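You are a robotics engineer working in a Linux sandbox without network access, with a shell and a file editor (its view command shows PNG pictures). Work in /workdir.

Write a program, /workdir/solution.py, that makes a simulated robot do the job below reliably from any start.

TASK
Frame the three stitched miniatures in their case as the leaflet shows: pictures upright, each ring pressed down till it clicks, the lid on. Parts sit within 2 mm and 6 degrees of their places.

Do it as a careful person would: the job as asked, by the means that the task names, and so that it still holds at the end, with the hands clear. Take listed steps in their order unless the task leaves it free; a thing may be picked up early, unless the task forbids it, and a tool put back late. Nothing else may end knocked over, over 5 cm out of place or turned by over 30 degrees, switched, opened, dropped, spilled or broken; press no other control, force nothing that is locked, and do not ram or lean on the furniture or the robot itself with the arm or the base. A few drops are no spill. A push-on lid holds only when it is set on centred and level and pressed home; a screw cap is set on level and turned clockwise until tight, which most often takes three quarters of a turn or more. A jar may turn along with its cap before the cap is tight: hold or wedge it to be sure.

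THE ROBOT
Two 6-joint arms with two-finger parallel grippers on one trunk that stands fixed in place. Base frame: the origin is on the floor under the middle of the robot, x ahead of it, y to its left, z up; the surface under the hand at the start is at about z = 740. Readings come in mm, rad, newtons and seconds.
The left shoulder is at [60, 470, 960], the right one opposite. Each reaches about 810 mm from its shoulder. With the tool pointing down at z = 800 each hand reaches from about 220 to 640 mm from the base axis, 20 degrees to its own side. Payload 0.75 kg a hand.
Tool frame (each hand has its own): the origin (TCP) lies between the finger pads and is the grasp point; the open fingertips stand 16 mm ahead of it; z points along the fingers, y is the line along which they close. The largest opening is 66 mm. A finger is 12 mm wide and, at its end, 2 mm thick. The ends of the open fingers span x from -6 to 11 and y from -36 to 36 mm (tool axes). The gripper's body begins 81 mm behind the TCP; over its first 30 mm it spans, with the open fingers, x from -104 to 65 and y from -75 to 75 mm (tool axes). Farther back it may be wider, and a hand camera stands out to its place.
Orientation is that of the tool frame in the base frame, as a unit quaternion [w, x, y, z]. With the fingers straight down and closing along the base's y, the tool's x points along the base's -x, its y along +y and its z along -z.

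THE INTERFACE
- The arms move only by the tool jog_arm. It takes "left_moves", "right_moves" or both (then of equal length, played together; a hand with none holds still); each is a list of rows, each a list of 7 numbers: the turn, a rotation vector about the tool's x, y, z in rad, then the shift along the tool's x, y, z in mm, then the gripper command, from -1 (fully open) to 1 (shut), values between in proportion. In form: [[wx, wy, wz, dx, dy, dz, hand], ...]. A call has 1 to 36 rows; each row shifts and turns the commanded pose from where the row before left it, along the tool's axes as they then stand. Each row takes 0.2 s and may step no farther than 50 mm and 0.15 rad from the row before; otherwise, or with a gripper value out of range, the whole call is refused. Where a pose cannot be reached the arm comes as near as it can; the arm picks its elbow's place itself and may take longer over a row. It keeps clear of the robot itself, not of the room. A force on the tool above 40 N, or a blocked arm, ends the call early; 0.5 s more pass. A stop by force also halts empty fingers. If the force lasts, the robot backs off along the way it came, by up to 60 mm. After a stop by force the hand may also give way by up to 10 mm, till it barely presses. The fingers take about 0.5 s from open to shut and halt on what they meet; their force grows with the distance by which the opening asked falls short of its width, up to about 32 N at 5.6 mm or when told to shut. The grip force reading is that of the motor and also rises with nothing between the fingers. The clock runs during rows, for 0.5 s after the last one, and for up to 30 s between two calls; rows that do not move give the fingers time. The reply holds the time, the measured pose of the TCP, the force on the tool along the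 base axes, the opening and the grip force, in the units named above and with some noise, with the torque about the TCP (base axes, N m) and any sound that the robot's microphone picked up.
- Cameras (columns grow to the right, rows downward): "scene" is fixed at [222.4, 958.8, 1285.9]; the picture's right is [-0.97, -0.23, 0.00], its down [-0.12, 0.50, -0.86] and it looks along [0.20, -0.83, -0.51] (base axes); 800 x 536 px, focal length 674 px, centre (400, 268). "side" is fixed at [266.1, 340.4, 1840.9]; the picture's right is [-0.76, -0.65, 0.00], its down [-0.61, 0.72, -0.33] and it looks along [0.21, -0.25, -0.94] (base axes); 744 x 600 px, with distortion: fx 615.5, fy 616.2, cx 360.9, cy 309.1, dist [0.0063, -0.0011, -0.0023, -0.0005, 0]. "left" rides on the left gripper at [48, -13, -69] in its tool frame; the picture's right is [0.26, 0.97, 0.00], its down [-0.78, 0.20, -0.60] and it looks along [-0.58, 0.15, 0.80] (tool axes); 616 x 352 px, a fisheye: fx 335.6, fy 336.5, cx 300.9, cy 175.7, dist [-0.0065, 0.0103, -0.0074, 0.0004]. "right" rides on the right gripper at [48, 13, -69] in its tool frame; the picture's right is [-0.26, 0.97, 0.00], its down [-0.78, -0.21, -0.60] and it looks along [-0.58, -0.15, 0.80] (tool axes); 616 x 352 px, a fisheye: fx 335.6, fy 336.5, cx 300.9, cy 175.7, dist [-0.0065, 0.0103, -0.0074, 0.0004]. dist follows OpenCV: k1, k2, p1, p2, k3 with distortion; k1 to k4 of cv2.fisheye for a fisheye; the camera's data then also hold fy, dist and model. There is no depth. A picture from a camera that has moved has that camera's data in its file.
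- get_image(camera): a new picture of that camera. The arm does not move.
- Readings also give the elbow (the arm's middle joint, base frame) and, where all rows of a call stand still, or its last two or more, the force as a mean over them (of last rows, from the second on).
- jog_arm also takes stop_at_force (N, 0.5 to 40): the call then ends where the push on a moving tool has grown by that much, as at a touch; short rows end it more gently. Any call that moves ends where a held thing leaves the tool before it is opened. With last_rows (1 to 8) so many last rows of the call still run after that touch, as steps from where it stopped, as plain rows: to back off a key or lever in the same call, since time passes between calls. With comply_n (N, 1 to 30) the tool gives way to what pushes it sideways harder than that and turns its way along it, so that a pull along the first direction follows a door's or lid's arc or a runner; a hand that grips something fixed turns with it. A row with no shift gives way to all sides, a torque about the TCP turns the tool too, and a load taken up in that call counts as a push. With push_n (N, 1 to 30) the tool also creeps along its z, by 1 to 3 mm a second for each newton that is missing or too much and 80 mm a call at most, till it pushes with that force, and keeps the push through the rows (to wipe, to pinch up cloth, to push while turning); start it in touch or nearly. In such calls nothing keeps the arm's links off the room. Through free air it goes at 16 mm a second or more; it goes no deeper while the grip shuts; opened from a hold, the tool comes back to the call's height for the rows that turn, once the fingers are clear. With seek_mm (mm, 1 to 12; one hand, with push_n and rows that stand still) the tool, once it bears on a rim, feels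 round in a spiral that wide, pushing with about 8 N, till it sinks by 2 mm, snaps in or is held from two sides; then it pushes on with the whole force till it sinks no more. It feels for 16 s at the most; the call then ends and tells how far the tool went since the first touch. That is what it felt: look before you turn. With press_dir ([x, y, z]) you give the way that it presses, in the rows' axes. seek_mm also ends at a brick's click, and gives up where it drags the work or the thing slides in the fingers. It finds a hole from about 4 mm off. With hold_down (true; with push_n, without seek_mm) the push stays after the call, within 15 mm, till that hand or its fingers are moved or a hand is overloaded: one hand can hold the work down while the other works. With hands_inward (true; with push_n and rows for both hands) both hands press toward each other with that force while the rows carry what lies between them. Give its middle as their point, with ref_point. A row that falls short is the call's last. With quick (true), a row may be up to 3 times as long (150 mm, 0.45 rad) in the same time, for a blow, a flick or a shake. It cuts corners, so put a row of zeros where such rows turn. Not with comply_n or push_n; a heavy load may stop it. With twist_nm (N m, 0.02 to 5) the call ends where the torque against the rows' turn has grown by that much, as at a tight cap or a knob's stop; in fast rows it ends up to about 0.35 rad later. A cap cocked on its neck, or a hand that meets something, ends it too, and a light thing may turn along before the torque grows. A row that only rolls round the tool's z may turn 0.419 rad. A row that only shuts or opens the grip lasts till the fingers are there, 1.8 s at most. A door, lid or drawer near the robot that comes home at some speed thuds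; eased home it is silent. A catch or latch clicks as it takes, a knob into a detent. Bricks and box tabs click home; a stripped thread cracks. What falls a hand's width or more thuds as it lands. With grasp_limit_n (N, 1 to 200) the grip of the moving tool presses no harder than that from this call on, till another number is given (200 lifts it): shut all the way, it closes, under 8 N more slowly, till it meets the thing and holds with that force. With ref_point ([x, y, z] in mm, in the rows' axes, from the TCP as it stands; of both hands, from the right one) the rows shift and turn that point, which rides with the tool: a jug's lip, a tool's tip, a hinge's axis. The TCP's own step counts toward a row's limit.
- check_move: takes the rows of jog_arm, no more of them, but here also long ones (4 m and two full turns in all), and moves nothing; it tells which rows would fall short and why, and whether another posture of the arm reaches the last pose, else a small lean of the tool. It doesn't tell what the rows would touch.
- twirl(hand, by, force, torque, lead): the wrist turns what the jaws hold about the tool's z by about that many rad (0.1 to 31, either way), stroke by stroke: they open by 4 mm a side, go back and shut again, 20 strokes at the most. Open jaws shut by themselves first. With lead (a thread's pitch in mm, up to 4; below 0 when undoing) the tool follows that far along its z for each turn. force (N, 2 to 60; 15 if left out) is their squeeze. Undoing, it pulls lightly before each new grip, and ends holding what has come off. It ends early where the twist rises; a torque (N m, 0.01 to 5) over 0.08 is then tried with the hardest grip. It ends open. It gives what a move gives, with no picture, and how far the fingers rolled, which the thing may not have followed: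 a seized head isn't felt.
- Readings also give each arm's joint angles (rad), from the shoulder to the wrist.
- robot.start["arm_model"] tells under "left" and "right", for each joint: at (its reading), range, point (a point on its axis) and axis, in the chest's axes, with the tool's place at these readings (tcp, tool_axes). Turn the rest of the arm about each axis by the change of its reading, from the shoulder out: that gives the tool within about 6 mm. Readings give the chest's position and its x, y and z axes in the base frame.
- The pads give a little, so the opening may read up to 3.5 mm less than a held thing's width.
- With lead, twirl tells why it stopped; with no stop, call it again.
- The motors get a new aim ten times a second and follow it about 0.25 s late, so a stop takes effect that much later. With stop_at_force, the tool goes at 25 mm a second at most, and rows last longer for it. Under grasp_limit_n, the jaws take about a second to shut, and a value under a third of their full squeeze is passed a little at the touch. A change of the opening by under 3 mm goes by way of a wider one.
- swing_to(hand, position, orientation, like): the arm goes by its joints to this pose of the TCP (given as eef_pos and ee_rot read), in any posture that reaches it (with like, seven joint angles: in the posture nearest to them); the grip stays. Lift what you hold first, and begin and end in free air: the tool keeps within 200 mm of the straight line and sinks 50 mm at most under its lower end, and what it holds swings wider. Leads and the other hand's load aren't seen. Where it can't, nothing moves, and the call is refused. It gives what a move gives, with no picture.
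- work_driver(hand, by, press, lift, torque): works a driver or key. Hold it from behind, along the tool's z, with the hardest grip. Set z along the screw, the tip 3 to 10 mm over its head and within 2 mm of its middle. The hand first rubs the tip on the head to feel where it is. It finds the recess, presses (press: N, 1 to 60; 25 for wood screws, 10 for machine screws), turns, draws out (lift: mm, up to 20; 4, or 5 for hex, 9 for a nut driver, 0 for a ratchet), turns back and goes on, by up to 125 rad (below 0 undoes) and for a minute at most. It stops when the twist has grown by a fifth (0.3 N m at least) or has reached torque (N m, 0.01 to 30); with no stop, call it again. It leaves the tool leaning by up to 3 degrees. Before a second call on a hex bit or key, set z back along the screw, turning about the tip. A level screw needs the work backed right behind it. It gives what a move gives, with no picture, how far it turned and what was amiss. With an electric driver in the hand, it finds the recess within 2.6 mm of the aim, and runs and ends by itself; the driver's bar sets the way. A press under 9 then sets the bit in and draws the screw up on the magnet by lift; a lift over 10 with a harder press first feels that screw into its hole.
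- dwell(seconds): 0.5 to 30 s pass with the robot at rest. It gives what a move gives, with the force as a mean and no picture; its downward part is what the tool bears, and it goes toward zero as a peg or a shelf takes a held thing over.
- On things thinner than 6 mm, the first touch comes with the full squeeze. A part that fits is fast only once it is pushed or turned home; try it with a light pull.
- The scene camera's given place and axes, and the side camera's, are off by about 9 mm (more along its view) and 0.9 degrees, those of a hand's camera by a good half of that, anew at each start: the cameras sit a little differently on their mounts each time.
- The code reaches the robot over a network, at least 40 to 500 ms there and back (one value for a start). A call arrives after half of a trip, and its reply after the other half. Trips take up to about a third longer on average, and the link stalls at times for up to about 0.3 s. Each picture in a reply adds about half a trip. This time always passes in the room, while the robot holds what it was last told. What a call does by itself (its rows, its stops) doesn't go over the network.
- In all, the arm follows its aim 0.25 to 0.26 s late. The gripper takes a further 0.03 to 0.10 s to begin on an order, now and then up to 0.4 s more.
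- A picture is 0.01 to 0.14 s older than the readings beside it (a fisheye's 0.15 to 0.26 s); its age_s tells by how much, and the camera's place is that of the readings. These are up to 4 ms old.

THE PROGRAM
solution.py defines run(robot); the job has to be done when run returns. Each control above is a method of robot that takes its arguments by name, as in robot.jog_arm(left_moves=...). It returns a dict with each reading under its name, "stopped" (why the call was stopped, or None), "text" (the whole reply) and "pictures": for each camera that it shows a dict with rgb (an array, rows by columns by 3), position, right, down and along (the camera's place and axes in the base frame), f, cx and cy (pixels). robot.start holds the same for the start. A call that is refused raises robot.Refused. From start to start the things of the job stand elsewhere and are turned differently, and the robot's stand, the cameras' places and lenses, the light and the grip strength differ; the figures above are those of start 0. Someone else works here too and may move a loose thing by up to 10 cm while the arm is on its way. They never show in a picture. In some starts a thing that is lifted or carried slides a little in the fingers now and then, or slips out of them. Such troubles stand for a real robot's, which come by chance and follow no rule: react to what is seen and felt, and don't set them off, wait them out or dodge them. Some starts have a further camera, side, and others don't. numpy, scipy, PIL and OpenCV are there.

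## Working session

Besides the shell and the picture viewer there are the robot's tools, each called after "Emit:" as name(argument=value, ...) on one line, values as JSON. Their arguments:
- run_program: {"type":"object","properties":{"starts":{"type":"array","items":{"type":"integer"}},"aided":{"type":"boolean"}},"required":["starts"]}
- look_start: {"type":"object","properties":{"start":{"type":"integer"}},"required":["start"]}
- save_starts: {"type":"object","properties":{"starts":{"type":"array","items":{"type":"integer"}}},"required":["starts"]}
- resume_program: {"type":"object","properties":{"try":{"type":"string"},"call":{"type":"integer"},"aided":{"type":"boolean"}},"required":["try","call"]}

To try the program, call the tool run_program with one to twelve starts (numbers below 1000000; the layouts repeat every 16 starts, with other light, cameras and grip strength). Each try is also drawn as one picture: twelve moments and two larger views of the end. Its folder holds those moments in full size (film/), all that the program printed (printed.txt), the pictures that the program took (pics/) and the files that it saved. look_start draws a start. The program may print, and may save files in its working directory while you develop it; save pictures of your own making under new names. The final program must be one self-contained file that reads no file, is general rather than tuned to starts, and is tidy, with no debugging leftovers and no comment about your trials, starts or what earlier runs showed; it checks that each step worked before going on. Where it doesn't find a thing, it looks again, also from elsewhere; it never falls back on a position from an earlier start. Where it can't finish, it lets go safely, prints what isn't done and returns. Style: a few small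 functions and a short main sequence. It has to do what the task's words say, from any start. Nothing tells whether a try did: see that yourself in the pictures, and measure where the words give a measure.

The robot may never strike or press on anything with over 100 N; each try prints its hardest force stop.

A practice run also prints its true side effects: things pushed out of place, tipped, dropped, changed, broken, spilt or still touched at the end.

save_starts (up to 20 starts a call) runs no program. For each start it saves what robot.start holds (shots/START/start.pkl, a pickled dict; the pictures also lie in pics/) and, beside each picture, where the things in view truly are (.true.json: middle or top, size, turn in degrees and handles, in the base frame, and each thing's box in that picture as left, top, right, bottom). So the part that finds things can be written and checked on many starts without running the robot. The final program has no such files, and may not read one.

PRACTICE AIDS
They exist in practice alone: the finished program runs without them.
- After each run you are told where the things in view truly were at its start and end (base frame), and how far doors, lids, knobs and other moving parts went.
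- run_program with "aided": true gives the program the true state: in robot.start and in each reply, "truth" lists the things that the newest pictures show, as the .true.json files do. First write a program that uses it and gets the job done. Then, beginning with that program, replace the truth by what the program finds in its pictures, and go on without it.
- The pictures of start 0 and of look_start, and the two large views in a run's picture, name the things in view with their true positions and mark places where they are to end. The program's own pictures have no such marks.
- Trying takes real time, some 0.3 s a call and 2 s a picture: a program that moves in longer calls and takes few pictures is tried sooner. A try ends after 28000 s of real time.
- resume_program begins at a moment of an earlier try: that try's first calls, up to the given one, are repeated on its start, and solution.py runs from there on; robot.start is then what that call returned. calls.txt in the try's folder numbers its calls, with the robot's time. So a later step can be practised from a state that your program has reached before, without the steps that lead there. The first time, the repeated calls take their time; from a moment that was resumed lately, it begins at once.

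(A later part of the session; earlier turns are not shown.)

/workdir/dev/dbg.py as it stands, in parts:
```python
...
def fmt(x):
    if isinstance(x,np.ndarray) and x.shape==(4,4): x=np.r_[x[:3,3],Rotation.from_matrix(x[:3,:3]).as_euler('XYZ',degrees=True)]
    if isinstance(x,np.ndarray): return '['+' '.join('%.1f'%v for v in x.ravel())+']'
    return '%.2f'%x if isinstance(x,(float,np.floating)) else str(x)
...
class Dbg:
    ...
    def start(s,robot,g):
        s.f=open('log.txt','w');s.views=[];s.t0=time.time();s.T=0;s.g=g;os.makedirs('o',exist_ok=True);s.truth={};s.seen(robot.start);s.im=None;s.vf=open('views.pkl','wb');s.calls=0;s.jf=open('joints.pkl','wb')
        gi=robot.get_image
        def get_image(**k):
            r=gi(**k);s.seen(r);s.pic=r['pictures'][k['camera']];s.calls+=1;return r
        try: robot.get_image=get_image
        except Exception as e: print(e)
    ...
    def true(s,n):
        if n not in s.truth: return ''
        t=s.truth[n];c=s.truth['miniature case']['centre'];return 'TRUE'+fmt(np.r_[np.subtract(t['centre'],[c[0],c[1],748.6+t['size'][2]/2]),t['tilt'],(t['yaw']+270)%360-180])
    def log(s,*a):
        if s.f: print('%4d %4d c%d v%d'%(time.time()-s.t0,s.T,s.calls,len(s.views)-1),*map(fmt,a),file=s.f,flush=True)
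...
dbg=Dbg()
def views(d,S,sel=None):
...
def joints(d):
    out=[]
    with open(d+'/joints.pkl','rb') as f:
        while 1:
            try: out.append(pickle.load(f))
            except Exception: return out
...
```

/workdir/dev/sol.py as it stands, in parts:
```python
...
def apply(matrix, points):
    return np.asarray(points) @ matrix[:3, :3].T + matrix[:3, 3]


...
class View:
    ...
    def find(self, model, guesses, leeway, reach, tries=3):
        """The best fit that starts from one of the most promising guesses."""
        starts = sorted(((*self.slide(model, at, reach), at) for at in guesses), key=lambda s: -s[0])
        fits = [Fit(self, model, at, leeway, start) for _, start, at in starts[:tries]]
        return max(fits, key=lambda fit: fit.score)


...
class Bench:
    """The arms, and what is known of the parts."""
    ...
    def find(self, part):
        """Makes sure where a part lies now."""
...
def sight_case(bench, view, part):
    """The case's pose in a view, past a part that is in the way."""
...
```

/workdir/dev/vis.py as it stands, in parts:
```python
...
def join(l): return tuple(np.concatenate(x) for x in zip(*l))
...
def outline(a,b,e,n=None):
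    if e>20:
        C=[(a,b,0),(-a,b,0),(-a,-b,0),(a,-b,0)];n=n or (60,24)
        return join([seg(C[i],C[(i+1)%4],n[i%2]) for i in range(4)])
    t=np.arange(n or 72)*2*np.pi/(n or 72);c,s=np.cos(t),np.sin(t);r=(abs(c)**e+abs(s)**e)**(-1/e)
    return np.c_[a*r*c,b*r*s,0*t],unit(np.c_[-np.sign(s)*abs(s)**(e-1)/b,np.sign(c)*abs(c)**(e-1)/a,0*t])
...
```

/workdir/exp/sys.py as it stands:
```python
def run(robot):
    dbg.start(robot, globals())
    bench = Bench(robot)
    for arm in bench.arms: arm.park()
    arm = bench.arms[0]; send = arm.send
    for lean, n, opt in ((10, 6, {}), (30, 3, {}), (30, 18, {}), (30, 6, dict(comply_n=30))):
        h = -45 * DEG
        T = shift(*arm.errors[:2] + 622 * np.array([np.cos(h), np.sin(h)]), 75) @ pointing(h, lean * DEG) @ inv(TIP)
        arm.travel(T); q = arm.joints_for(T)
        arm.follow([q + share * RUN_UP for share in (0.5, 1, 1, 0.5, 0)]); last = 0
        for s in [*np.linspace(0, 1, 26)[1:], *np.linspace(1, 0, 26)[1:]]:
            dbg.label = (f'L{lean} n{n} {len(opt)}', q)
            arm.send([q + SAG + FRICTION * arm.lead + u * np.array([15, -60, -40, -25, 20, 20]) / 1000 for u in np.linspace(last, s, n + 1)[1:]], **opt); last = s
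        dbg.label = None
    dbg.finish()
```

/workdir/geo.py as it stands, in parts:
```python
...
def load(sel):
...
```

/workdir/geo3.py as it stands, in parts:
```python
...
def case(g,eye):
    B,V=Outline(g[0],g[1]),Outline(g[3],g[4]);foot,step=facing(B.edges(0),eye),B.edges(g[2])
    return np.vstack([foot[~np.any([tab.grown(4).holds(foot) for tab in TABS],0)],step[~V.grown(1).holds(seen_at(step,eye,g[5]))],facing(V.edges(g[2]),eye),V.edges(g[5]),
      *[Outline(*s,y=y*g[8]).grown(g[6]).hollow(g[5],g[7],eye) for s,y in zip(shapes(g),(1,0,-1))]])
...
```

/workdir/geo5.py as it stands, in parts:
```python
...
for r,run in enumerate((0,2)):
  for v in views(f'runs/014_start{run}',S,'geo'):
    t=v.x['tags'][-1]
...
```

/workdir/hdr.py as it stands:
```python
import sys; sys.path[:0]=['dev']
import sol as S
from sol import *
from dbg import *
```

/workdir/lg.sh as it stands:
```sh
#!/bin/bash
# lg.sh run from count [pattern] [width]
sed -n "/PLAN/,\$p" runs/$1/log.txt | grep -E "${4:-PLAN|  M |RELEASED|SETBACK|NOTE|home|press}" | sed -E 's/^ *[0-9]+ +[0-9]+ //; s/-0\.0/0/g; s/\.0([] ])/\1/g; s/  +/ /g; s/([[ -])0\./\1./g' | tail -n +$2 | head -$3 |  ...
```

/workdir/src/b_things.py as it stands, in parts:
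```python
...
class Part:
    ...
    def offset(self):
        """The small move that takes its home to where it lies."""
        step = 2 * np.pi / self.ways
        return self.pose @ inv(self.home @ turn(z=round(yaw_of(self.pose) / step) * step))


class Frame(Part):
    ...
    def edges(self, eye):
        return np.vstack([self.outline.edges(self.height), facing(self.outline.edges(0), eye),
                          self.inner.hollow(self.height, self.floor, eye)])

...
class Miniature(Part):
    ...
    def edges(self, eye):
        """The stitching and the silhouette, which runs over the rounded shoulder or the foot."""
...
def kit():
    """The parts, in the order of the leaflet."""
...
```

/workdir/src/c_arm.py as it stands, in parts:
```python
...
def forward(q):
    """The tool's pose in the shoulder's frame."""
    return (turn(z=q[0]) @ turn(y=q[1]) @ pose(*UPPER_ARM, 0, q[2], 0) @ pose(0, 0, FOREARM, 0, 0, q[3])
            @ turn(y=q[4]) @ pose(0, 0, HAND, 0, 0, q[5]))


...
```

```bash
cd /workdir; for s in 0 5 9; do ./lg.sh 019_start$s 1 42 "PLAN|  M |SETBACK|NOTE|home|held" 170 | sed -E 's/ case [.0-9]+ / /' ; done
```

```text
c188 v48 PLAN round back left .61 lean 15.00 [0 0 15 0 0 180]
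c205 v52 held .76 [-.2 .4 1 .5 -.4 -.2] 52.10
c207 v53 M over .74 [-4.4 -.2 7.6 2.5 1.8 -.1] F [4.5 -4.9 -1.1] [1.1 -.9 0 0 0 0] TRUE[-4 0 22.4 3 -179]
c209 v54 M hover .79 [.2 -.3 6.5 -1.3 -1.1 .1] F [-.1 .5 1.8] [1 -1.1 -.2 0 0 0] TRUE[0 0 21.4 2 -179]
c212 v55 M down .81 [-.7 .4 2.4 -1.2 -1.2 -.3] F [.2 -.7 2.7] [1.1 -1 -.3 0 0 0] TRUE[-1 1 17.4 1 -179]
c214 v56 M slid .80 [-.3 -.1 .5 .3 .3 -.1] F [-.4 .8 2.6] [.7 -.9 -.1 0 0 0] TRUE[0 0 15.4 0 -179]
c215 v56 home [.5 -.2 .2] [-.8 .4 2.9]
c216 v57 M pressed .81 [-.4 0 .3 -.1 -.1 -.1] F [-.8 .4 2.9] [.8 -1 0 0 0 0] TRUE[0 0 15.4 0 -179]
c219 v58 M play0 .82 [.2 -.3 .2 -.1 -.2 -.3] F [-6.6 6.2 6] [1 -1 -.1 -.1 0 0] TRUE[0 0 15.4 0 -179]
c221 v59 M play0 .80 [-.9 .4 .3 -.1 0 -.3] F [2.9 -1.4 -.7] [.4 -.7 0 0 -.1 .1] TRUE[0 1 15.4 0 -179]
c223 v60 M play0 .79 [-.6 .7 .4 -.2 0 -.4] F [-2.5 .2 .1] [.5 -.7 .1 -.1 0 0] TRUE[0 1 15.4 0 -179]
c225 v61 M play0 .80 [.2 -.4 .4 -.4 -.2 -.4] F [-5.4 6 4.2] [.7 -1 .1 -.1 0 0] TRUE[0 0 15.4 0 -179]
c229 v62 M play5 .79 [0 -.2 .6 -1.1 .2 4.6] F [-2.7 .7 7.6] [1.3 -1.4 -.3 0 0 0] TRUE[0 0 15.4 1 -174]
c231 v63 M play5 .79 [-.6 .3 .7 -1.1 .5 4.6] F [2.9 -1.6 -1.6] [.9 -.7 -.2 0 0 .2] TRUE[0 0 15.4 1 -174]
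c233 v64 M play5 .79 [-.5 .3 .8 -1.2 .6 4.6] F [2 -3.6 -1.3] [.7 -.7 .1 0 0 .1] TRUE[0 1 16.4 1 -174]
c235 v65 M play5 .79 [-.1 -.2 1 -1.6 .2 4.8] F [-.2 2.2 3.6] [.9 -1.2 -.1 -.1 0 0] TRUE[0 0 16.4 1 -174]
c239 v66 M play11 .79 [-.1 -.1 1.2 -2.1 1.2 9.6] F [-7.3 4.3 5.6] [1 -1.1 -.5 0 0 .1] TRUE[0 0 16.4 2 -169]
c241 v67 M play11 .79 [-.2 -.2 1.2 -2.1 1.2 10.3] F [6.1 -3.1 .6] [1.2 -1.2 -.1 0 0 .2] TRUE[0 0 16.4 2 -168]
c243 v68 M play11 .79 [-.4 0 1.3 -2.1 1.4 10.1] F [4.5 -4.1 -.5] [1 -1 0 0 0 .1] TRUE[0 0 16.4 2 -169]
c245 v69 M play11 .79 [-.2 -.1 1.3 -2.1 1.3 10.6] F [-7 5.9 2.8] [.9 -1 0 0 0 .1] TRUE[0 0 16.4 2 -168]
c249 v70 M play15 .78 [0 -.2 1.6 -2.9 2 14.4] F [-.9 -.1 7.4] [1.1 -1.1 -.1 0 0 .1] TRUE[0 0 16.4 3 -164]
c251 v71 M play15 .79 [-.5 .2 1.6 -2.5 1.8 14.4] F [1.8 -.5 -.7] [.3 -.7 .1 0 .1 .1] TRUE[0 1 16.4 3 -164]
c253 v72 M play15 .79 [-.5 .2 1.6 -2.5 2 14.3] F [-.3 -.2 -.8] [0 -.2 0 0 0 0] TRUE[0 0 16.4 3 -164]
c255 v73 M play15 .79 [-.1 -.3 2.2 -2.9 1.8 14.8] F [-1.3 3.1 3.8] [1 -1.2 0 0 0 0] TRUE[0 0 17.4 3 -164]
c259 v74 M play22.5 .80 [.4 -.3 2.4 -4.5 2.6 21.7] F [-1.4 .6 8.3] [1.1 -1.3 -.3 0 0 -.1] TRUE[1 0 17.4 5 -157]
c261 v75 M play22.5 .78 [-.8 .3 2.3 -3.9 2.8 21.9] F [.9 -1.1 -.7] [.3 -.4 .1 -.1 0 .1] TRUE[0 0 17.4 5 -156]
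c263 v76 M play22.5 .78 [-.7 .4 2.6 -3.8 3 21.8] F [-1.4 .6 -.5] [-.2 .2 .2 0 0 .1] TRUE[-1 1 17.4 5 -157]
c265 v77 M play22.5 .80 [0 -.8 2.9 -4.7 2.5 22] F [.2 .5 3.5] [1 -1.3 -.2 0 0 0] TRUE[0 -1 18.4 5 -156]
c269 v78 M play30 .80 [-.4 -1.4 3.1 -5.9 3.3 28.8] F [-8.2 6.3 5.3] [1 -.9 0 -.1 0 -.1] TRUE[0 -1 18.4 7 -149]
c271 v79 M play30 .80 [-.5 -1.3 3.2 -6 3.2 29.1] F [2 -.8 -.4] [.8 -1.1 .1 -.1 .1 .1] TRUE[0 -1 18.4 7 -149]
c273 v80 M play30 .80 [-.3 -.4 3.3 -6 3.3 29.3] F [4.4 -4.2 .7] [.7 -.8 -.1 0 0 -.1] TRUE[0 0 18.4 7 -149]
c275 v81 M play30 .80 [-.3 -1.2 3.1 -6.3 3 29.6] F [-2.6 1.5 8.3] [1.1 -1.2 -.2 -.1 0 -.2] TRUE[0 -1 18.4 7 -149]
c188 v48 PLAN round back left .27 lean 10.00 [0 0 15 0 0 90]
c201 v51 held .81 [.3 .4 .8 1.3 .1 .3] 52.70
c203 v52 M over .77 [-3.7 .9 15.6 -.1 .1 -.3] F [8.9 -8.2 -1.9] [.5 -1 .4 .2 -.2 0] TRUE[-4 1 31.4 0 90]
c209 v53 M hover .82 [-.2 -.7 8.4 -.5 -.5 .2] F [2.7 -.8 2.1] [.6 -.9 0 .1 -.1 0] TRUE[0 -1 23.4 1 90]
c213 v54 M hover .83 [-.2 -.7 8 -.7 0 -.2] F [2.3 -.7 1.2] [.6 -.7 0 .2 -.1 0] TRUE[0 -1 23.4 1 90]
c222 v55 M hover .83 [-.2 -.3 4.5 -.1 -.2 -.4] F [3.9 -3.6 .2] [.4 -.8 -.5 .1 -.1 0] TRUE[-1 0 19.4 0 90]
c231 v56 M hover .82 [-1.4 -.2 4.4 .3 0 -.1] F [4.6 -2.8 2.4] [.6 -.9 -.1 0 -.1 0] TRUE[-2 0 19.4 0 90]
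c234 v57 M down .82 [-1 -.6 4.3 0 -.1 0] F [-1.5 2 5] [.7 -1 -.1 0 -.1 0] TRUE[-1 -1 19.4 0 90]
c236 v58 M slid .83 [-.8 -.4 3.9 -.5 .8 .1] F [.5 -.6 4.9] [1 -1.1 -.2 0 -.1 0] TRUE[-1 -1 19.4 1 89]
c238 v59 M slid .86 [.5 .2 2.5 -2.1 .5 0] F [5.4 -5.5 4.7] [1.1 -.8 -.3 0 -.1 0] TRUE[1 0 17.4 2 89]
c240 v60 M slid .86 [.2 .7 2.5 -1.8 .5 -.2] F [-10.8 9.6 3.2] [.7 -1.1 -.2 0 -.1 0] TRUE[0 1 17.4 2 89]
c242 v61 M slid .86 [.5 0 2.4 -2 .5 .3] F [3 -1.8 5.7] [1 -1.2 -.2 0 -.1 0] TRUE[1 0 17.4 2 90]
c246 v62 M hover .82 [.5 -.9 8.1 -.6 -.3 -.3] F [1 -1.1 1.9] [.9 -1.3 -.1 .2 -.1 0] TRUE[0 -1 23.4 1 89]
c249 v63 M down .84 [-.6 .6 2.8 .2 -.1 -.3] F [-6 7 4.2] [1 -1.1 -.2 0 -.1 0] TRUE[-1 0 17.4 0 89]
c250 v63 home [.7 -.5 2.9] [2.4 -3.4 9.7]
c251 v64 M pressed .84 [0 -.3 2.7 0 -.2 -.3] F [2.4 -3.4 9.7] [1.1 -1.2 -.2 0 -.1 0] TRUE[0 -1 17.4 0 89]
c254 v65 M play0 .84 [.2 -.3 2.8 .1 -.3 .1] F [3.7 -5.1 12.9] [1.3 -1.2 -.2 0 -.1 0] TRUE[0 -1 17.4 0 89]
c256 v66 M play0 .84 [0 0 2.7 .2 -.1 .6] F [1.2 -.5 4.8] [.8 -1.2 -.2 0 -.1 0] TRUE[0 0 17.4 0 90]
c258 v67 M play0 .84 [-.7 .7 2.8 .3 0 .4] F [-8.1 7.2 4] [.9 -1 -.2 0 -.1 0] TRUE[-1 0 17.4 0 90]
c260 v68 M play0 .84 [.3 -.3 2.8 .4 -.1 .5] F [-2.2 2.7 10.6] [1.1 -1.4 -.4 .1 -.1 0] TRUE[0 -1 17.4 0 90]
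c264 v69 M play5 .85 [.3 .2 2.6 .2 .4 4.1] F [-11.8 10.3 6.5] [.9 -1.3 -.3 0 -.1 0] TRUE[0 0 17.4 0 93]
c266 v70 M play5 .84 [-.3 .7 2.5 .2 .4 4.4] F [12.3 -10.1 6.2] [1 -1.2 0 0 0 .1] TRUE[0 0 17.4 0 94]
c268 v71 M play5 .84 [-.4 .6 2.6 -.1 .4 4] F [-7.4 6.7 1.8] [.4 -.7 .1 0 -.1 .1] TRUE[-1 1 17.4 0 93]
c270 v72 M play5 .85 [.1 -.1 2.6 -.1 .2 4] F [-11.5 13.8 8.9] [.7 -.9 -.3 .1 -.1 .1] TRUE[0 0 17.4 0 93]
c274 v73 M play11 .84 [.1 0 2.2 -.5 .8 10.6] F [3.2 -4 10.1] [.9 -1.1 -.4 0 0 .1] TRUE[0 0 17.4 1 100]
c276 v74 M play11 .83 [-.3 .3 2.1 -.1 1.1 10.9] F [-5.5 7.6 .9] [-.6 -.1 0 0 -.1 .1] TRUE[-1 0 17.4 1 100]
c278 v75 M play11 .83 [-.3 .3 2.1 -.2 1.1 10.9] F [1.4 -2.6 2.2] [-.6 0 0 0 0 .1] TRUE[0 0 17.4 1 100]
c280 v76 M play11 .83 [0 0 2 -.4 1 11.1] F [3.8 -1.4 13.1] [-.1 -.5 -.2 0 0 .1] TRUE[0 0 17.4 1 100]
c284 v77 M play15 .84 [0 -.1 1.9 -.5 1.2 14.6] F [-9 9.1 7] [-.1 -.3 -.2 -.1 .1 0] TRUE[0 0 17.4 2 104]
c286 v78 M play15 .84 [-.3 .3 1.8 -.5 1.2 15.2] F [12.7 -11.3 5.2] [-.2 -.7 -.2 -.1 .1 0] TRUE[0 0 17.4 2 104]
c288 v79 M play15 .84 [-.3 .3 1.9 -.6 1.6 14.8] F [-2.5 .8 2.7] [-.4 -.3 .2 0 -.2 .1] TRUE[0 0 17.4 2 104]
c290 v80 M play15 .83 [-.1 -.1 1.9 -.6 1 14.8] F [-9.6 10.7 7.7] [-.3 -.4 0 -.1 .1 0] TRUE[0 0 17.4 1 104]
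c294 v81 M play22.5 .83 [.4 -.1 1.4 -1.2 1.4 22] F [-10.3 11.4 5.2] [-.6 -.5 .2 0 .3 .1] TRUE[0 0 16.4 2 111]
c296 v82 M play22.5 .83 [-.6 .5 2.1 -2.6 1 22.3] F [-2.9 3.5 1.1] [-.9 -.3 .3 0 .3 0] TRUE[0 1 17.4 3 111]
c298 v83 M play22.5 .84 [-.7 .4 2.2 -3 .8 22.1] F [-8.1 7.9 1.6] [-.8 .1 .2 0 .4 0] TRUE[0 1 17.4 3 111]
c300 v84 M play22.5 .84 [-.1 -.6 1.4 -2.5 .7 22.2] F [3.9 -3.1 6.3] [-.6 -.1 -.1 0 .4 0] TRUE[0 0 16.4 3 111]
c304 v85 M play30 .81 [0 .2 .9 -1.3 1.6 29.1] F [1.5 -2.6 5.8] [-1.1 -.4 .2 -.2 .5 -.1] TRUE[1 0 16.4 3 118]
c306 v86 M play30 .81 [-.3 .3 1 -1.3 1.6 29.2] F [14.8 -13.3 3.5] [-.8 -.3 .4 -.1 .4 -.1] TRUE[0 0 16.4 3 118]
c308 v87 M play30 .84 [-.4 .2 1.4 -2.2 1.2 29.1] F [5.8 -7.5 .2] [-.9 .1 .3 -.2 .5 -.1] TRUE[0 1 17.4 3 118]
c310 v88 M play30 .85 [-.2 0 1.4 -3 .9 29.3] F [-.9 2.1 4.7] [-1.1 0 .4 -.1 .5 -.1] TRUE[0 0 17.4 3 118]
c201 v53 PLAN round back left .51 lean 10.00 [0 0 15 0 0 90]
c220 v57 held .77 [.5 .6 .2 -.1 0 -.3] 52.20
c222 v58 M over .77 [.7 1.1 12.8 .2 -.3 .3] F [-10.9 9.8 .8] [1 -1.1 .7 -.2 .5 -.2] TRUE[1 1 28.4 0 91]
c231 v59 M hover .78 [3.5 -2.6 9.7 -.2 -.3 -.2] F [.8 .7 2.1] [1 -1.1 .5 -.2 .3 -.3] TRUE[4 -3 25.4 0 91]
c240 v60 M hover .81 [.6 -3.4 5.8 -1 -1.3 -.3] F [2.2 -2 1.5] [.9 -1 .6 -.3 .5 -.3] TRUE[1 -3 21.4 1 91]
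c249 v61 M hover .74 [-2.9 1.2 3.8 2.3 3.3 .1] F [-6 6.6 4.5] [.4 -.7 .6 -.2 .3 -.5] TRUE[-2 1 19.4 4 90]
c258 v62 M hover .79 [3.6 -2.3 8.6 -.3 -.5 -.7] F [1.9 -.5 1.3] [.2 -.9 .6 -.2 .4 -.3] TRUE[4 -2 24.4 0 90]
c261 v63 M down .78 [2.1 -.9 4.2 0 -.1 -.7] F [2.6 -1.3 5.9] [.6 -.9 .3 -.1 .1 -.2] TRUE[3 -1 19.4 0 90]
c263 v64 M slid .78 [.9 -.1 4.2 .2 0 -.2] F [-6.2 6.5 4.6] [.5 -1 .2 -.1 .2 -.2] TRUE[1 0 19.4 0 91]
c265 v65 M slid .81 [-.6 .6 3.2 -.1 -.4 -.1] F [-5.4 5.7 2.6] [.2 -.6 .4 -.1 .2 -.2] TRUE[-1 1 18.4 0 91]
c267 v66 M slid .81 [.1 -.4 3.1 -.5 -.8 -.1] F [6.5 -5.5 10.1] [.1 -.9 .4 -.1 .2 -.1] TRUE[0 0 18.4 1 91]
c269 v67 M slid .81 [-.2 -.2 3.1 -.3 -.5 .1] F [-2.5 2.2 6.6] [.3 -.7 .3 -.1 .2 -.1] TRUE[0 0 18.4 0 91]
c274 v68 M hover .79 [.9 -1.2 6.2 .3 -.3 0] F [-5.7 4.8 2.2] [-.1 -.8 .4 -.1 .2 -.2] TRUE[1 -1 21.4 0 91]
c283 v69 M hover .79 [2 -3 6.7 .2 -.3 -.2] F [-7.2 6.5 1.3] [0 -.8 .6 -.2 .3 -.2] TRUE[2 -3 22.4 0 91]
c292 v70 M hover .80 [1.5 -.8 6.7 -.4 -.3 -.4] F [-6.2 7 1.2] [-.1 -.8 .5 -.2 .3 -.2] TRUE[1 0 22.4 0 91]
c301 v71 M hover .79 [.6 -.3 7 0 -.1 -.2] F [-2.7 2.8 2.2] [-.2 -.7 .5 -.2 .3 -.2] TRUE[0 0 22.4 0 91]
c304 v72 M down .81 [1 -.8 4.1 0 -.1 -.2] F [-1.3 2.7 7] [.1 -.8 .4 -.1 .2 -.2] TRUE[1 -1 19.4 0 92]
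c306 v73 M slid .79 [.4 -.5 3.1 -1.6 -2.2 -.3] F [7.2 -6.8 9] [-.1 -.9 .4 -.1 .2 -.1] TRUE[0 0 18.4 3 92]
c308 v74 M slid .80 [-.4 .5 3 -1.4 -1.8 .3] F [8.2 -7.6 5.5] [0 -.8 .2 -.1 .2 -.2] TRUE[-1 1 18.4 2 92]
c310 v75 M slid .80 [.3 -.3 3 -1.6 -2.2 -.3] F [7.3 -6.4 9.8] [-.1 -.6 .3 -.1 .2 -.2] TRUE[0 0 18.4 3 92]
c312 v76 M slid .80 [.2 -.2 3 -1.5 -2 -.2] F [-.4 1.1 5.1] [.2 -.8 .4 -.1 .2 -.1] TRUE[0 0 18.4 2 92]
```

```bash
cd /workdir; cat > tips.py <<'E'
from hdr import *
for r in sys.argv[1:]:
  o=[]
  for v in views(f'runs/{r}',S,'sight'):
    t={x[0]:x for x in v.x['tags']};P=t['sight'][3];T=v.x['tool'];w=v.x['width']
    c=np.array([[x,s*(w/2+1),16.35] for s in(-1,1) for x in(-0.5,10.5)])
    a=apply(inv(P)@T,c)[:,2].reshape(2,2).min(1)
    if 'case' in t:
      C=t['case'][1];b=apply(inv(C)@T,c)[:,2].reshape(2,2).min(1)-19;o.append('%d:z%.1f p%.1f,%.1f v%.1f,%.1f'%(v.id,(inv(C)@P)[2,3]-15,*a,*b))
    else: o.append('%d:p%.1f,%.1f'%(v.id,*a))
  print(r,' | '.join(o[:34]))
E
python3 tips.py 019_start0 019_start5 019_start9; grep -E "settle" runs/019_start9/log.txt | tail -14 | cut -c10-
```

```text
019_start0 49:p24.3,24.1 | 50:p-0.1,-0.3 | 51:p2.8,2.8 | 52:p1.8,2.4 | 53:z7.6 p5.2,5.3 v8.9,9.5 | 54:z6.5 p5.2,5.4 v7.6,7.6 | 55:z2.4 p5.2,5.3 v3.4,3.5 | 56:z0.5 p5.1,5.1 v1.6,1.6 | 57:z0.3 p5.0,5.0 v1.2,1.2 | 58:z0.2 p4.7,4.8 v0.9,1.0 | 59:z0.3 p4.7,4.7 v1.0,1.0 | 60:z0.4 p4.7,4.7 v1.1,1.0 | 61:z0.4 p4.7,4.7 v1.0,1.0 | 62:z0.6 p4.6,4.5 v1.6,0.5 | 63:z0.7 p4.6,4.4 v1.8,0.5 | 64:z0.8 p4.6,4.4 v1.9,0.6 | 65:z1.0 p4.6,4.5 v2.1,0.8 | 66:z1.2 p4.6,4.4 v2.8,0.4 | 67:z1.2 p4.6,4.5 v2.9,0.5 | 68:z1.3 p4.6,4.4 v3.0,0.5 | 69:z1.3 p4.6,4.4 v3.1,0.5 | 70:z1.6 p4.6,4.4 v3.8,0.3 | 71:z1.6 p4.6,4.3 v3.6,0.4 | 72:z1.6 p4.6,4.4 v3.8,0.5 | 73:z2.2 p4.6,4.3 v4.4,0.9 | 74:z2.4 p4.6,4.3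 v5.3,0.2 | 75:z2.3 p4.6,4.3 v5.2,0.4 | 76:z2.6 p4.6,4.3 v5.5,0.6 | 77:z2.9 p4.6,4.3 v5.9,0.6 | 78:z3.1 p4.6,4.3 v6.8,0.3 | 79:z3.2 p4.6,4.3 v6.9,0.3 | 80:z3.3 p4.6,4.3 v7.0,0.3 | 81:z3.1 p4.6,4.3 v6.9,0.1
019_start5 49:p30.4,31.2 | 50:p3.2,3.4 | 51:p1.8,3.1 | 52:z15.6 p1.7,2.9 v13.4,14.5 | 53:z8.4 p1.7,3.0 v5.9,7.5 | 54:z8.0 p1.7,3.0 v5.8,6.8 | 55:z4.5 p1.7,3.0 v2.2,3.6 | 56:z4.4 p1.6,3.1 v2.0,3.6 | 57:z4.3 p1.6,3.1 v1.9,3.5 | 58:z3.9 p0.7,3.1 v1.1,2.5 | 59:z2.5 p0.8,3.3 v-0.5,1.1 | 60:z2.5 p0.8,3.3 v-0.4,1.2 | 61:z2.4 p0.8,3.3 v-0.5,1.0 | 62:z8.1 p0.9,3.4 v4.9,7.5 | 63:z2.8 p0.8,3.3 v-0.4,2.2 | 64:z2.7 p0.8,3.3 v-0.5,2.1 | 65:z2.8 p0.8,3.2 v-0.6,2.2 | 66:z2.7 p0.8,3.3 v-0.5,2.1 | 67:z2.8 p0.8,3.2 v-0.4,2.1 | 68:z2.8 p0.8,3.2 v-0.5,2.2 | 69:z2.6 p0.8,3.2 v-0.5,1.7 | 70:z2.5 p0.8,3.3 v-0.6,1.6 | 71:z2.6 p0.8,3.3 v-0.4,1.7 | 72:z2.6 p0.8,3.3 v-0.5,1.8 | 73:z2.2 p0.9,3.3 v-0.6,1.0 | 74:z2.1 p0.9,3.4 v-0.4,1.0 | 75:z2.1 p0.9,3.4 v-0.5,0.9 | 76:z2.0 p0.9,3.4 v-0.6,0.8 | 77:z1.9 p0.9,3.3 v-0.6,0.6 | 78:z1.8 p0.9,3.3 v-0.7,0.6 | 79:z1.9 p0.9,3.3 v-0.4,0.5 | 80:z1.9 p0.9,3.4 v-0.7,0.7 | 81:z1.4 p1.0,3.4 v-0.9,-0.2 | 82:z2.1 p1.0,3.6 v-0.1,0.5
019_start9 54:p28.6,27.6 | 55:p0.1,-0.2 | 56:p3.6,3.6 | 57:p3.1,3.0 | 58:z12.8 p3.1,3.1 v11.8,12.0 | 59:z9.7 p3.1,3.1 v8.7,8.7 | 60:z5.8 p3.2,3.0 v4.7,4.7 | 61:z3.8 p0.6,1.1 v1.1,0.9 | 62:z8.6 p0.7,1.3 v5.2,5.9 | 63:z4.2 p0.6,1.1 v0.8,1.4 | 64:z4.2 p0.7,1.2 v0.9,1.5 | 65:z3.2 p0.7,1.0 v-0.3,0.3 | 66:z3.1 p0.7,1.0 v-0.4,0.1 | 67:z3.1 p0.7,1.0 v-0.3,0.1 | 68:z6.2 p0.8,1.1 v2.8,3.5 | 69:z6.7 p0.8,1.1 v3.4,4.0 | 70:z6.7 p0.8,1.1 v3.5,3.8 | 71:z7.0 p0.8,1.1 v3.7,4.1 | 72:z4.1 p0.8,1.1 v0.9,1.3 | 73:z3.1 p1.0,1.0 v-0.3,0.1 | 74:z3.0 p1.0,1.0 v-0.3,-0.1 | 75:z3.0 p1.0,1.0 v-0.4,-0.1 | 76:z3.0 p1.0,1.0 v-0.4,-0.1 | 77:z10.0 p1.8,1.6 v7.6,7.0
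 c161 v37   settle 1 [0.7 -0.9 1.4] [-1.6 -10.6 -7.1 2.1 6.9 0.1]
 c174 v42   settle 1 [-0.0 -1.5 1.0] [-0.4 -11.8 -1.9 2.6 1.6 -1.1]
 c187 v47   settle 1 [0.2 0.6 -1.0] [-1.3 -12.4 -3.7 3.5 5.2 -3.7]
 c211 v54   settle 8 [-1.3 -0.4 -3.6] [-1.8 -7.7 -8.4 -0.8 4.1 -6.4]
 c216 v55   settle 4 [-0.4 0.2 0.1] [1.3 -6.8 -13.8 -2.4 7.8 -5.6]
 c230 v58   settle 8 [2.5 -0.8 1.8] [-0.3 -9.7 -11.0 1.2 2.5 -4.5]
 c239 v59   settle 8 [-0.3 -1.8 -1.9] [-1.0 -18.6 1.0 1.5 -1.3 -5.6]
 c248 v60   settle 8 [-3.7 2.4 -6.0] [-1.6 -16.9 -20.0 2.2 -5.1 -3.9]
 c257 v61   settle 8 [2.2 -0.8 0.9] [0.5 -11.3 -14.5 1.8 6.8 -3.4]
 c273 v67   settle 4 [-0.6 0.2 -1.3] [-0.2 -10.7 -16.8 2.5 8.6 -4.6]
 c282 v68   settle 8 [1.0 -1.3 -0.8] [-0.1 -12.1 -11.8 0.2 6.7 -3.4]
 c291 v69   settle 8 [0.3 1.1 -1.1] [-0.6 -13.9 -9.5 0.8 3.9 -3.3]
 c300 v70   settle 8 [-0.2 1.1 -1.1] [1.3 -4.7 -19.7 -0.3 10.7 -1.2]
 c320 v76   settle 8 [-11.5 11.7 -5.7] [0.6 20.0 -20.0 1.2 12.8 -11.8]
```

```bash
cd /workdir; cat > t.py <<'E'
from hdr import *
J=joints('runs/019_start9')
np.set_printoptions(precision=0)
for j in J:
    if 231<j['c']<250 or 306<j['c']:
        a,r=forward(j['aim']),forward(j['read'])
        print(j['c'],j['fn'][:4],'%.1f'%j['t'],fmt(j['course'][1:3]*1000),'aim-c',(j['aim']-j['course'])*1000,'aim-read',(j['aim']-j['read'])*1000,np.array(j['F']))
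for s in (0,5): print([round(j['course'][2],2) for j in joints(f'runs/019_start{s}') if j['fn']=='settle'][::8])
E
python3 t.py; grep NOTE runs/019_start*/log.txt | cut -c1-250| head; tail -3 runs/019_start9/calls.txt | cut -c1-400
```

```text
232 sett 381.1 [1148.3 553.0] aim-c [-3. -5. -8.  4. -3. -7.] aim-read [ -3. -12.  -9.   6.   3. -10.] [10. -8.  4.]
233 sett 383.0 [1148.3 553.0] aim-c [ -3. -10.  -9.   6.   1.  -9.] aim-read [ -1. -10.   1.   3.  -2.  -4.] [ 2. -1.  2.]
234 sett 384.9 [1148.3 553.0] aim-c [ -2. -10.  -5.   4.  -0.  -7.] aim-read [-3. -9. -4.  4.  1. -4.] [ 1. -1.  2.]
235 sett 386.8 [1148.3 553.0] aim-c [ -3. -10.  -4.   4.  -0.  -6.] aim-read [ -5.  -9.  -6.   4.  -1. -11.] [ 4. -3.  1.]
236 sett 388.8 [1148.3 553.0] aim-c [ -3. -10.  -5.   4.  -0.  -7.] aim-read [ -3. -23.  28.   1. -24. -12.] [-3.  3.  2.]
237 sett 390.7 [1148.3 553.0] aim-c [ -3. -13.   2.   3.  -5.  -8.] aim-read [ -7. -21.  15.   8. -20. -14.] [-11.  10.   1.]
238 sett 392.6 [1148.3 553.0] aim-c [ -4. -13.   3.   4.  -7.  -9.] aim-read [ -2.  -9. -15.   6.   5.  -6.] [-9.  9.  0.]
239 sett 394.6 [1148.3 553.0] aim-c [ -3. -13.   1.   4.  -6.  -9.] aim-read [ -1. -29.  28.   6. -18.  -9.] [ 2. -2.  2.]
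241 sett 397.1 [1211.8 423.5] aim-c [ -3. -14.  26.   4.  -6.  -9.] aim-read [ -4. -25.  34.   4. -22.  -5.] [-8.  8.  4.]
242 sett 399.0 [1211.8 423.5] aim-c [ -4. -16.  26.   4. -17.  -6.] aim-read [ -4. -16.  10.   5.  -7.  -8.] [ 6. -6.  8.]
243 sett 400.9 [1211.8 423.5] aim-c [ -4. -16.  26.   4. -13.  -7.] aim-read [ -4. -11.   1.   5.  -9.  -9.] [-6.  5.  4.]
244 sett 402.8 [1211.8 423.5] aim-c [ -4. -15.  28.   4. -13.  -8.] aim-read [ -4.  -2. -15.   3.  -2.  -3.] [ 2. -1.  5.]
245 sett 404.8 [1211.8 423.5] aim-c [ -4. -12.  27.   4. -10.  -6.] aim-read [ -5. -24.  34.   7. -25.  -7.] [ 0. -0.  4.]
246 sett 406.7 [1211.8 423.5] aim-c [ -4. -14.  27.   5. -12.  -6.] aim-read [ -4. -15.  12.   7. -16.  -8.] [-5.  6.  6.]
247 sett 408.6 [1211.8 423.5] aim-c [ -4. -14.  26.   5. -12.  -7.] aim-read [ -3. -15.  10.   4.  -9.  -6.] [ 2. -1.  2.]
248 sett 410.6 [1211.8 423.5] aim-c [ -3. -14.  27.   5. -13.  -7.] aim-read [ -3.  -2. -16.   7.   3.  -8.] [-6.  7.  4.]
307 nudg 517.5 [1138.6 603.1] aim-c [ -0.  -0. -17.   3.   8.  -4.] aim-read [-1. -3. -6. -0.  6.  1.] [ 8. -8.  6.]
309 nudg 522.1 [1140.1 603.1] aim-c [ -0.  -1. -16.   2.   5.   1.] aim-read [-1. -3. -5. -1.  1.  1.] [ 7. -6. 10.]
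311 nudg 526.7 [1140.9 603.1] aim-c [ -0.  -0. -17.   3.   8.  -4.] aim-read [-1. -4.  0.  0.  5. -5.] [-0.  1.  5.]
313 sett 529.0 [1263.4 326.5] aim-c [ -0. -48. 123.   3.   5.  -4.] aim-read [ -1.  -2.  17.   5.   4. -14.] [ 4. -4.  7.]
314 sett 531.0 [1263.4 326.5] aim-c [ -1. -48. 122.   4.   5. -11.] aim-read [ -2.   4.   5.   5.  11. -14.] [ 5. -6.  9.]
315 sett 532.9 [1263.4 326.5] aim-c [ -2. -49. 124.   5.   6. -12.] aim-read [ -2.  11. -10.   5.  23. -17.] [ 5. -4.  9.]
316 sett 534.8 [1263.4 326.5] aim-c [ -2. -48. 123.   5.  11. -13.] aim-read [ -2.  -7.  28.   5.  -0. -19.] [-1.  2.  8.]
317 sett 536.8 [1263.4 326.5] aim-c [ -2. -49. 124.   5.   9. -15.] aim-read [ -2.   6.   1.   3.  14. -15.] [ 11. -11.  10.]
318 sett 538.7 [1263.4 326.5] aim-c [ -2. -49. 124.   5.  10. -15.] aim-read [ -2.  -7.  27.   4.  -4. -13.] [ 7. -7.  9.]
319 sett 540.6 [1263.4 326.5] aim-c [ -2. -48. 123.   4.   8. -15.] aim-read [ -2.   2.   8.   5.   7. -16.] [ 3. -3.  8.]
320 sett 542.5 [1263.4 326.5] aim-c [ -2. -49. 124.   4.   7. -15.] aim-read [ -2.   1.   9.   3.   5. -15.] [ 6. -6. 10.]
[np.float64(1.56), np.float64(1.56), np.float64(1.56), np.float64(1.56), np.float64(1.56), np.float64(1.56), np.float64(1.45), np.float64(0.73), np.float64(1.22)]
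[np.float64(1.43), np.float64(1.43), np.float64(1.43), np.float64(1.43), np.float64(1.43), np.float64(1.43), np.float64(1.28), np.float64(1.7), np.float64(0.7), np.float64(0.68), np.float64(0.69)]
324 540.6 s jog_arm
325 542.5 s jog_arm
326 542.8 s get_image
```

```bash
cd /workdir; cat > fric.py <<'E'
from hdr import *
import glob
np.set_printoptions(precision=1)
for d in sorted(glob.glob(f'runs/{sys.argv[1]}_*')):
    J=[j for j in joints(d) if j['c']>int(sys.argv[2]) and j['fn'] in('move','settle') and j['course'][2]>0.9 and (j['side']=='left' or len(sys.argv)<4)]
    out=[]
    for k in range(6):
        y=np.array([(j['aim']-j['read'])[k]*1000 for j in J]);A=np.array([[1,j['lead'][k]] for j in J])
        r=least_squares(lambda x:A@x-y,[0,0],loss='soft_l1',f_scale=2);out.append('%5.1f±%4.1f(%.1f)'%(*r.x,1.48*np.median(abs(r.fun))))
    print(d[5:],len(J),*out)
E
python3 fric.py 019 85 l; python3 -c "
import pickle;d=pickle.load(open('shots/0/start.pkl','rb'));print([k for k in d])"; grep -hE "PLAN|M down|M slid" runs/014_start[024]/log.txt | awk '/PLAN/{n=$6" "$7} /  M /{if(n~/ring|lid/) print n,$6,$8,$9,$10,$11,$12}' | tr '\n' '|'; python3 - <<'E'
import json,glob
print([ [t['centre'][:2] for t in (lambda d:d if isinstance(d,list) else d.get('things',d))(json.load(open(sorted(glob.glob(f'/workdir/shots/{s}/pics/*scene*.true.json'))[0]))) if t['name']=='miniature case'] for s in range(16)])
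E
```

```text
019_start0 40  -2.5±-0.5(1.1) -21.3±15.8(1.1)  -6.9± 5.3(3.0)  -0.7± 2.0(3.3)  -0.6± 3.1(4.2)  -0.7± 2.0(5.5)
019_start5 47   0.3± 3.0(1.8) -22.1±16.9(2.1)  -5.3± 3.5(4.0)   0.4± 1.2(3.1)  -4.0±-0.4(4.6)  -2.8±-0.4(4.3)
019_start9 41  -0.5± 3.0(1.9) -21.8±14.4(4.1) -10.7± 9.2(8.8)   1.5± 3.6(3.3)   1.1± 4.7(5.4)  -3.4± 2.0(4.9)
['stopped', 'text', 'time_s', 'left_eef_pos', 'left_ee_rot', 'left_force', 'left_torque', 'left_width', 'left_gripper_force', 'left_joint angles', 'left_elbow', 'right_eef_pos', 'right_ee_rot', 'right_force', 'right_torque', 'right_width', 'right_gripper_force', 'right_joint angles', 'right_elbow', 'chest position', 'chest axes', 'pictures', 'arm_model']
round ring down [-0.7 0.4 8.2 0.2 0.1|round ring slid [-0.1 0.6 1.9 0.1 0.2|square ring down [-0.5 0.3 6.1 0.3 0.2|lid left down [-1.9 -0.2 7.7 0.3 0.1|lid left slid [0.4 -0.2 2.3 -0.1 -0.2|oval ring down [-1.1 0.2 8.5 0.9 0.1|oval ring slid [-1.1 0.1 3.1 0.9 1.0|oval ring down [-2.2 -2.0 5.2 -0.2 0.7|round ring down [-0.2 0.2 5.3 0.3 0.2|square ring down [-0.4 0.4 6.7 -0.4 0.3|lid right down [-0.3 -0.7 6.1 0.4 -0.2|lid right slid [0.1 -0.5 2.9 0.8 -0.3|oval ring down [-1.7 -0.0 6.5 -1.5 -1.1|round ring down [-1.4 -1.1 3.4 -0.1 0.2|square ring down [-50.7 -51.6 -7.5 -4.4 -0.2|square ring down [-56.8 -51.5 -12.1 -7.8 6.3|lid right down [-1.4 1.0 10.5 -3.1 3.5|lid right slid [-1.4 0.9 11.0 -3.6 3.7|lid right slid [-1.3 0.5 11.0 -3.5 3.8|lid right slid [-0.7 1.1 10.9 -3.3 4.4|lid right slid [-0.0 0.5 11.4 -3.8 3.2|[[[500.0, 80.0]], [[500.0, -70.0]], [[500.0, -120.0]], [[500.0, 80.0]], [[500.0, 30.0]], [[500.0, 30.0]], [[500.0, -20.0]], [[500.0, -20.0]], [[500.0, 80.0]], [[500.0, 30.0]], [[500.0, -20.0]], [[550.0, -170.0]], [[500.0, -20.0]], [[500.0, -20.0]], [[500.0, -120.0]], [[500.0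, -70.0]]]
```

```bash
cd /workdir; cat tplan.py; cat > t.py <<'E'
from hdr import *
import re
# verification stats on seated parts
for run in (0,2,4):
    L=open(f'runs/014_start{run}/log.txt').read();ids={int(m[1]):m[2] for m in re.finditer(r' v(\d+) RELEASED .*(TRUE.*)',L)}
    B=Bench.__new__(Bench);B.parts=kit();P={p.name:p for p in B.parts};o=[]
    for v in views(f'runs/014_start{run}',S,ids):
        t={x[0]:x for x in v.x['tags']};p=P[t['sight'][1]];p.pose=t['sight'][2];goal=inv(p.offset())@p.pose;C=t['case'][1]
        f=v.find(p.upper_edges,[p.pose,C@goal],(5,5,3,4,4,6),12);p.pose=f.pose
        try: C=sight_case(B,v,p)
        except Setback: print('nocase')
        p.pose=inv(C)@f.pose;m=inv(goal)@p.pose;hi=apply(m,p.outline.edges(0)[:,:3])[:,2].max()
        print(run,v.id,p.name,'%.2f %.2f'%(f.score,dbg.case[0]),fmt(m),'hi %.1f'%hi,ids[v.id]);p.done=True
E
python3 t.py
```

```text
import sys; sys.path[:0]=['dev']
import sol as S
from sol import *
from dbg import *
import json,os
for s in map(int,sys.argv[1:]):
    T={short(t['name']):t for f in('scene','side','left','right') if os.path.exists(f'shots/{s}/pics/000_{f}.true.json') for t in json.load(open(f'shots/{s}/pics/000_{f}.true.json'))['things']}
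    class R: start=pickle.load(open(f'shots/{s}/start.pkl','rb'))
    b=Bench(R);c=np.array(T['miniature case']['centre']);o=[];t0=time.time()
    for a in b.arms: a.errors[:2]=a.shoulder[:2,3]-c[:2]
    for p in b.parts:
        t=T[p.name];p.pose=resting_poses(p,np.array(t['centre'])-c,[])[0]@turn(z=(t['yaw']+90)*DEG)
    for p in b.parts:
        w=p.name[:2]+p.kind[0]+':'
        for k in range(4):
            try: pl=choose_plan(b,p)
            except Setback: w+='XXX';break
            w+='%s%d(%.1f)'%(pl.arm.side[0].upper(),np.degrees(np.arcsin(-pl.grip[2,0])).round(),pl.cost);p.pose=pl.goal
            if BASE.holds(pl.goal[:3,3]): break
            w+='@%d,%d>'%tuple(pl.goal[:2,3])
        p.pose=p.home;p.done=True;o.append(w)
    print(s,*o,'%.0fs'%(time.time()-t0))
a=b.arms[0];q=a.joints_for(shift(-20,150,30)@pointing(-.5,.2));print((forward(q+RUN_UP)-forward(q))[:3,3],q)
0 47 oval back 0.86 0.72 [-0.6 -0.0 -0.3 1.1 1.7 3.2] hi 0.7 TRUE[0.0 68.0 15.4 0.0 1.0]
0 87 round back 0.88 0.80 [0.5 -0.0 2.6 0.1 -5.1 -0.0] hi 4.9 TRUE[0.0 -1.0 17.4 5.0 105.0]
0 97 round back 0.82 0.80 [1.2 -2.6 3.5 -6.2 -3.0 0.1] hi 6.7 TRUE[1.0 -1.0 18.4 7.0 105.0]
0 113 round back 0.88 0.80 [0.2 -0.3 0.3 -0.1 0.0 -0.0] hi 0.4 TRUE[0.0 0.0 15.4 0.0 74.0]
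0 122 square back 0.87 0.71 [-0.0 0.2 0.2 0.0 0.1 0.0] hi 0.3 TRUE[0.0 -68.0 15.4 0.0 0.0]
0 131 posy 0.87 0.73 [-0.9 0.8 -0.6 -0.3 -0.1 1.4] hi -0.5 TRUE[-1.0 68.0 19.9 0.0 1.0]
0 140 moon 0.87 0.76 [-0.0 -0.3 -0.1 -0.5 0.0 0.1] hi 0.1 TRUE[0.0 0.0 19.9 0.0 0.0]
0 153 sampler 0.86 0.76 [-0.7 0.6 0.1 -0.1 0.1 0.6] hi 0.2 TRUE[0.0 -69.0 19.9 0.0 -89.0]
0 215 round ring 0.92 0.77 [0.1 0.1 0.2 -0.2 0.1 -0.2] hi 0.3 TRUE[0.0 0.0 23.4 0.0 149.0]
0 224 square ring 0.75 0.56 [-1.4 -0.4 -0.8 -0.0 0.7 0.4] hi -0.4 TRUE[0.0 -69.0 23.4 0.0 -179.0]
0 257 lid 0.85 0.79 [0.5 -0.1 0.8 0.2 0.5 -0.1] hi 1.5 TRUE[1.0 0.0 11.9 0.0 0.0]
2 47 oval back 0.89 0.79 [0.1 0.2 0.2 -0.6 -0.1 1.0] hi 0.5 TRUE[1.0 69.0 15.4 0.0 0.0]
2 62 round back 0.86 0.84 [-0.1 0.0 0.2 -0.0 0.1 0.0] hi 0.3 TRUE[0.0 0.0 15.4 0.0 104.0]
2 73 square back 0.90 0.81 [-0.9 0.1 0.5 -0.0 -0.2 0.1] hi 0.6 TRUE[0.0 -68.0 15.4 0.0 90.0]
2 92 posy 0.87 0.76 [-0.0 0.7 0.8 -0.2 0.3 0.3] hi 0.9 TRUE[1.0 69.0 19.9 0.0 0.0]
2 102 posy 0.87 0.77 [-0.1 0.1 0.7 -0.3 -0.0 0.5] hi 0.8 TRUE[1.0 69.0 19.9 0.0 0.0]
2 119 moon 0.84 0.83 [-0.1 0.2 -0.1 0.4 0.1 -0.2] hi 0.1 TRUE[0.0 0.0 19.9 0.0 -1.0]
2 128 sampler 0.83 0.78 [-1.1 -0.2 -0.0 0.1 0.0 -0.0] hi 0.0 TRUE[-1.0 -68.0 19.9 0.0 -180.0]
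2 156 oval ring 0.80 0.76 [0.0 0.3 0.5 2.6 -0.3 -4.5] hi 1.6 TRUE[1.0 69.0 23.4 0.0 0.0]
2 173 oval ring 0.86 0.74 [4.3 0.4 4.3 0.4 -3.7 -1.1] hi 6.2 TRUE[5.0 69.0 27.4 4.0 -2.0]
2 182 round ring 0.90 0.83 [-0.1 0.3 0.3 -0.1 0.0 -0.0] hi 0.4 TRUE[0.0 0.0 23.4 0.0 97.0]
2 191 square ring 0.82 0.74 [0.4 0.6 0.5 0.1 0.0 -0.0] hi 0.5 TRUE[-1.0 -69.0 23.4 0.0 -180.0]
2 216 lid 0.83 0.85 [-0.7 -0.7 0.4 -0.6 -0.1 -0.0] hi 1.7 TRUE[1.0 0.0 11.9 0.0 -180.0]
4 43 oval back 0.86 0.78 [0.6 -0.3 -0.2 -0.1 -1.2 2.1] hi 0.4 TRUE[-1.0 68.0 15.4 0.0 1.0]
4 55 round back 0.88 0.81 [-0.1 0.1 0.1 -0.1 -0.0 0.0] hi 0.1 TRUE[0.0 1.0 15.4 0.0 59.0]
4 71 square back 0.91 0.81 [-0.2 -0.6 0.4 -0.1 0.0 0.0] hi 0.4 TRUE[0.0 -68.0 15.4 0.0 -90.0]
4 88 posy 0.83 0.74 [-1.1 0.7 -0.2 0.6 1.0 1.1] hi 0.3 TRUE[-1.0 69.0 19.9 0.0 0.0]
4 101 posy 0.81 0.76 [-1.0 0.6 -0.4 1.2 0.9 0.8] hi 0.2 TRUE[-1.0 68.0 19.9 0.0 0.0]
4 113 posy 0.82 0.73 [-0.9 0.7 -0.2 0.7 0.4 -0.1] hi 0.1 TRUE[-2.0 69.0 19.9 0.0 0.0]
4 125 moon 0.87 0.78 [-0.0 -0.9 -1.2 -0.2 0.2 -0.3] hi -1.1 TRUE[-1.0 0.0 19.9 0.0 0.0]
4 145 sampler 0.87 0.76 [0.6 -1.4 0.6 -0.2 0.1 0.5] hi 0.7 TRUE[-1.0 -69.0 19.9 0.0 0.0]
4 174 oval ring 0.83 0.72 [-0.6 1.4 -1.4 0.0 -0.2 -0.4] hi -1.3 TRUE[0.0 69.0 23.4 0.0 -179.0]
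4 183 round ring 0.93 0.72 [0.6 -0.3 0.3 0.0 0.2 0.2] hi 0.5 TRUE[0.0 0.0 23.4 0.0 1.0]
4 195 square ring 0.72 0.65 [-0.3 -2.9 -4.2 -2.1 2.1 2.2] hi -2.6 TRUE[-42.0 -122.0 10.4 22.0 -160.0]
4 216 square ring 0.60 0.68 [0.9 -0.6 -5.3 0.4 -7.1 0.1] hi -2.1 TRUE[-50.0 -119.0 10.4 22.0 -175.0]
```

```bash
cd /workdir; for s in 0 2 4; do sed -n '/CK lid/,$p' runs/014_start$s/log.txt | grep -E "identify|pre | at |held|width" | head -6 | cut -c11-200; done; grep -h -A14 '"case lid"' shots/0/pics/000_scene.true.json | tr -d ' \n' | grep -o '"caselid".\{0,260\}'; echo; tr -d ' \n' < shots/0/pics/000_scene.true.json | grep -o '"miniaturecase".\{0,160\}'
```

```text
c852 v240 identify [73.2 -370.7 6.6] lid 0.68 [73.1 -370.6 1.0 -0.3 0.0 95.9] TRUE[73.0 -370.0 -0.1 0.0 -84.0] 
c854 v241 pre 0.54 [73.4 -370.1 0.5 -0.2 -0.0 96.2] TRUE[73.0 -370.0 -0.1 0.0 -84.0]
c863 v242 at 0.57 [73.1 -369.7 0.7 -0.1 0.1 96.0] [0.0 -0.6 3.4]
c872 v243 at 0.57 [73.4 -369.9 0.8 -0.0 0.1 96.0] [0.5 -0.5 2.4]
c881 v244 at 0.57 [73.1 -370.0 0.6 -0.1 0.1 96.0] [0.7 -0.1 2.3]
c890 v245 at 0.58 [72.9 -370.3 0.5 -0.0 0.1 95.9] [0.1 0.9 0.7]
c665 v207 identify [73.9 -287.9 7.6] lid 0.82 [74.1 -287.6 1.2 0.1 -0.0 177.9] TRUE[73.0 -290.0 -0.1 0.0 178.0] 
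c667 v208 pre 0.65 [74.5 -287.2 1.3 0.2 -0.1 177.8] TRUE[73.0 -290.0 -0.1 0.0 178.0]
c670 v209 at 0.66 [74.4 -287.2 0.9 0.2 -0.1 177.9] [1.1 -1.9 -0.2]
c671 v209 width 14.80 15.40 32.50
c673 v210 held 0.71 [-1.3 0.3 0.5 0.5 -0.1 0.0] 14.80
c705 v217 identify [2.7 -1.0 15.4] lid 0.46 [-14.4 8.5 32.6 -0.2 1.0 180.0] TRUE[1.0 0.0 11.9 0.0 -180.0] 
c920 v239 identify [94.4 -231.7 6.8] lid 0.77 [95.1 -230.0 0.4 -0.1 -0.0 60.4] TRUE[96.0 -229.0 -0.1 0.0 -119.0] 
c922 v240 pre 0.68 [96.2 -229.2 -0.1 0.4 -0.3 60.5] TRUE[96.0 -229.0 -0.1 0.0 -119.0]
c931 v241 at 0.62 [95.8 -229.3 -0.6 0.5 -0.4 60.4] [-2.8 1.8 -1.7]
c937 v242 at 0.63 [96.1 -229.4 -0.4 0.4 -0.3 60.4] [-1.0 1.2 -0.1]
c938 v242 width 14.90 15.40 28.10
c940 v243 held 0.67 [-0.5 -0.6 0.6 -0.7 0.7 0.3] 14.90
"caselid","centre":[574.0,-290.0,773.0],"size":[221.0,89.0,49.0],"yaw":-174.0,"tilt":0,"foot_top_z":[749.0,798.0],"box":[318,147,432,181]},{"name":"ovalframering","centre":[391.0,-325.0,750.0],"size":[47.0,57.0,8.0],"yaw":30.0,"tilt":12,"foot_top_z":[738.0,761.0],"box"

"miniaturecase","centre":[500.0,80.0,758.0],"size":[221.0,89.0,19.0],"yaw":-90.0,"tilt":0,"foot_top_z":[749.0,768.0],"box":[309,221,403,304]},{"name":"tealprojectboard","centr
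```

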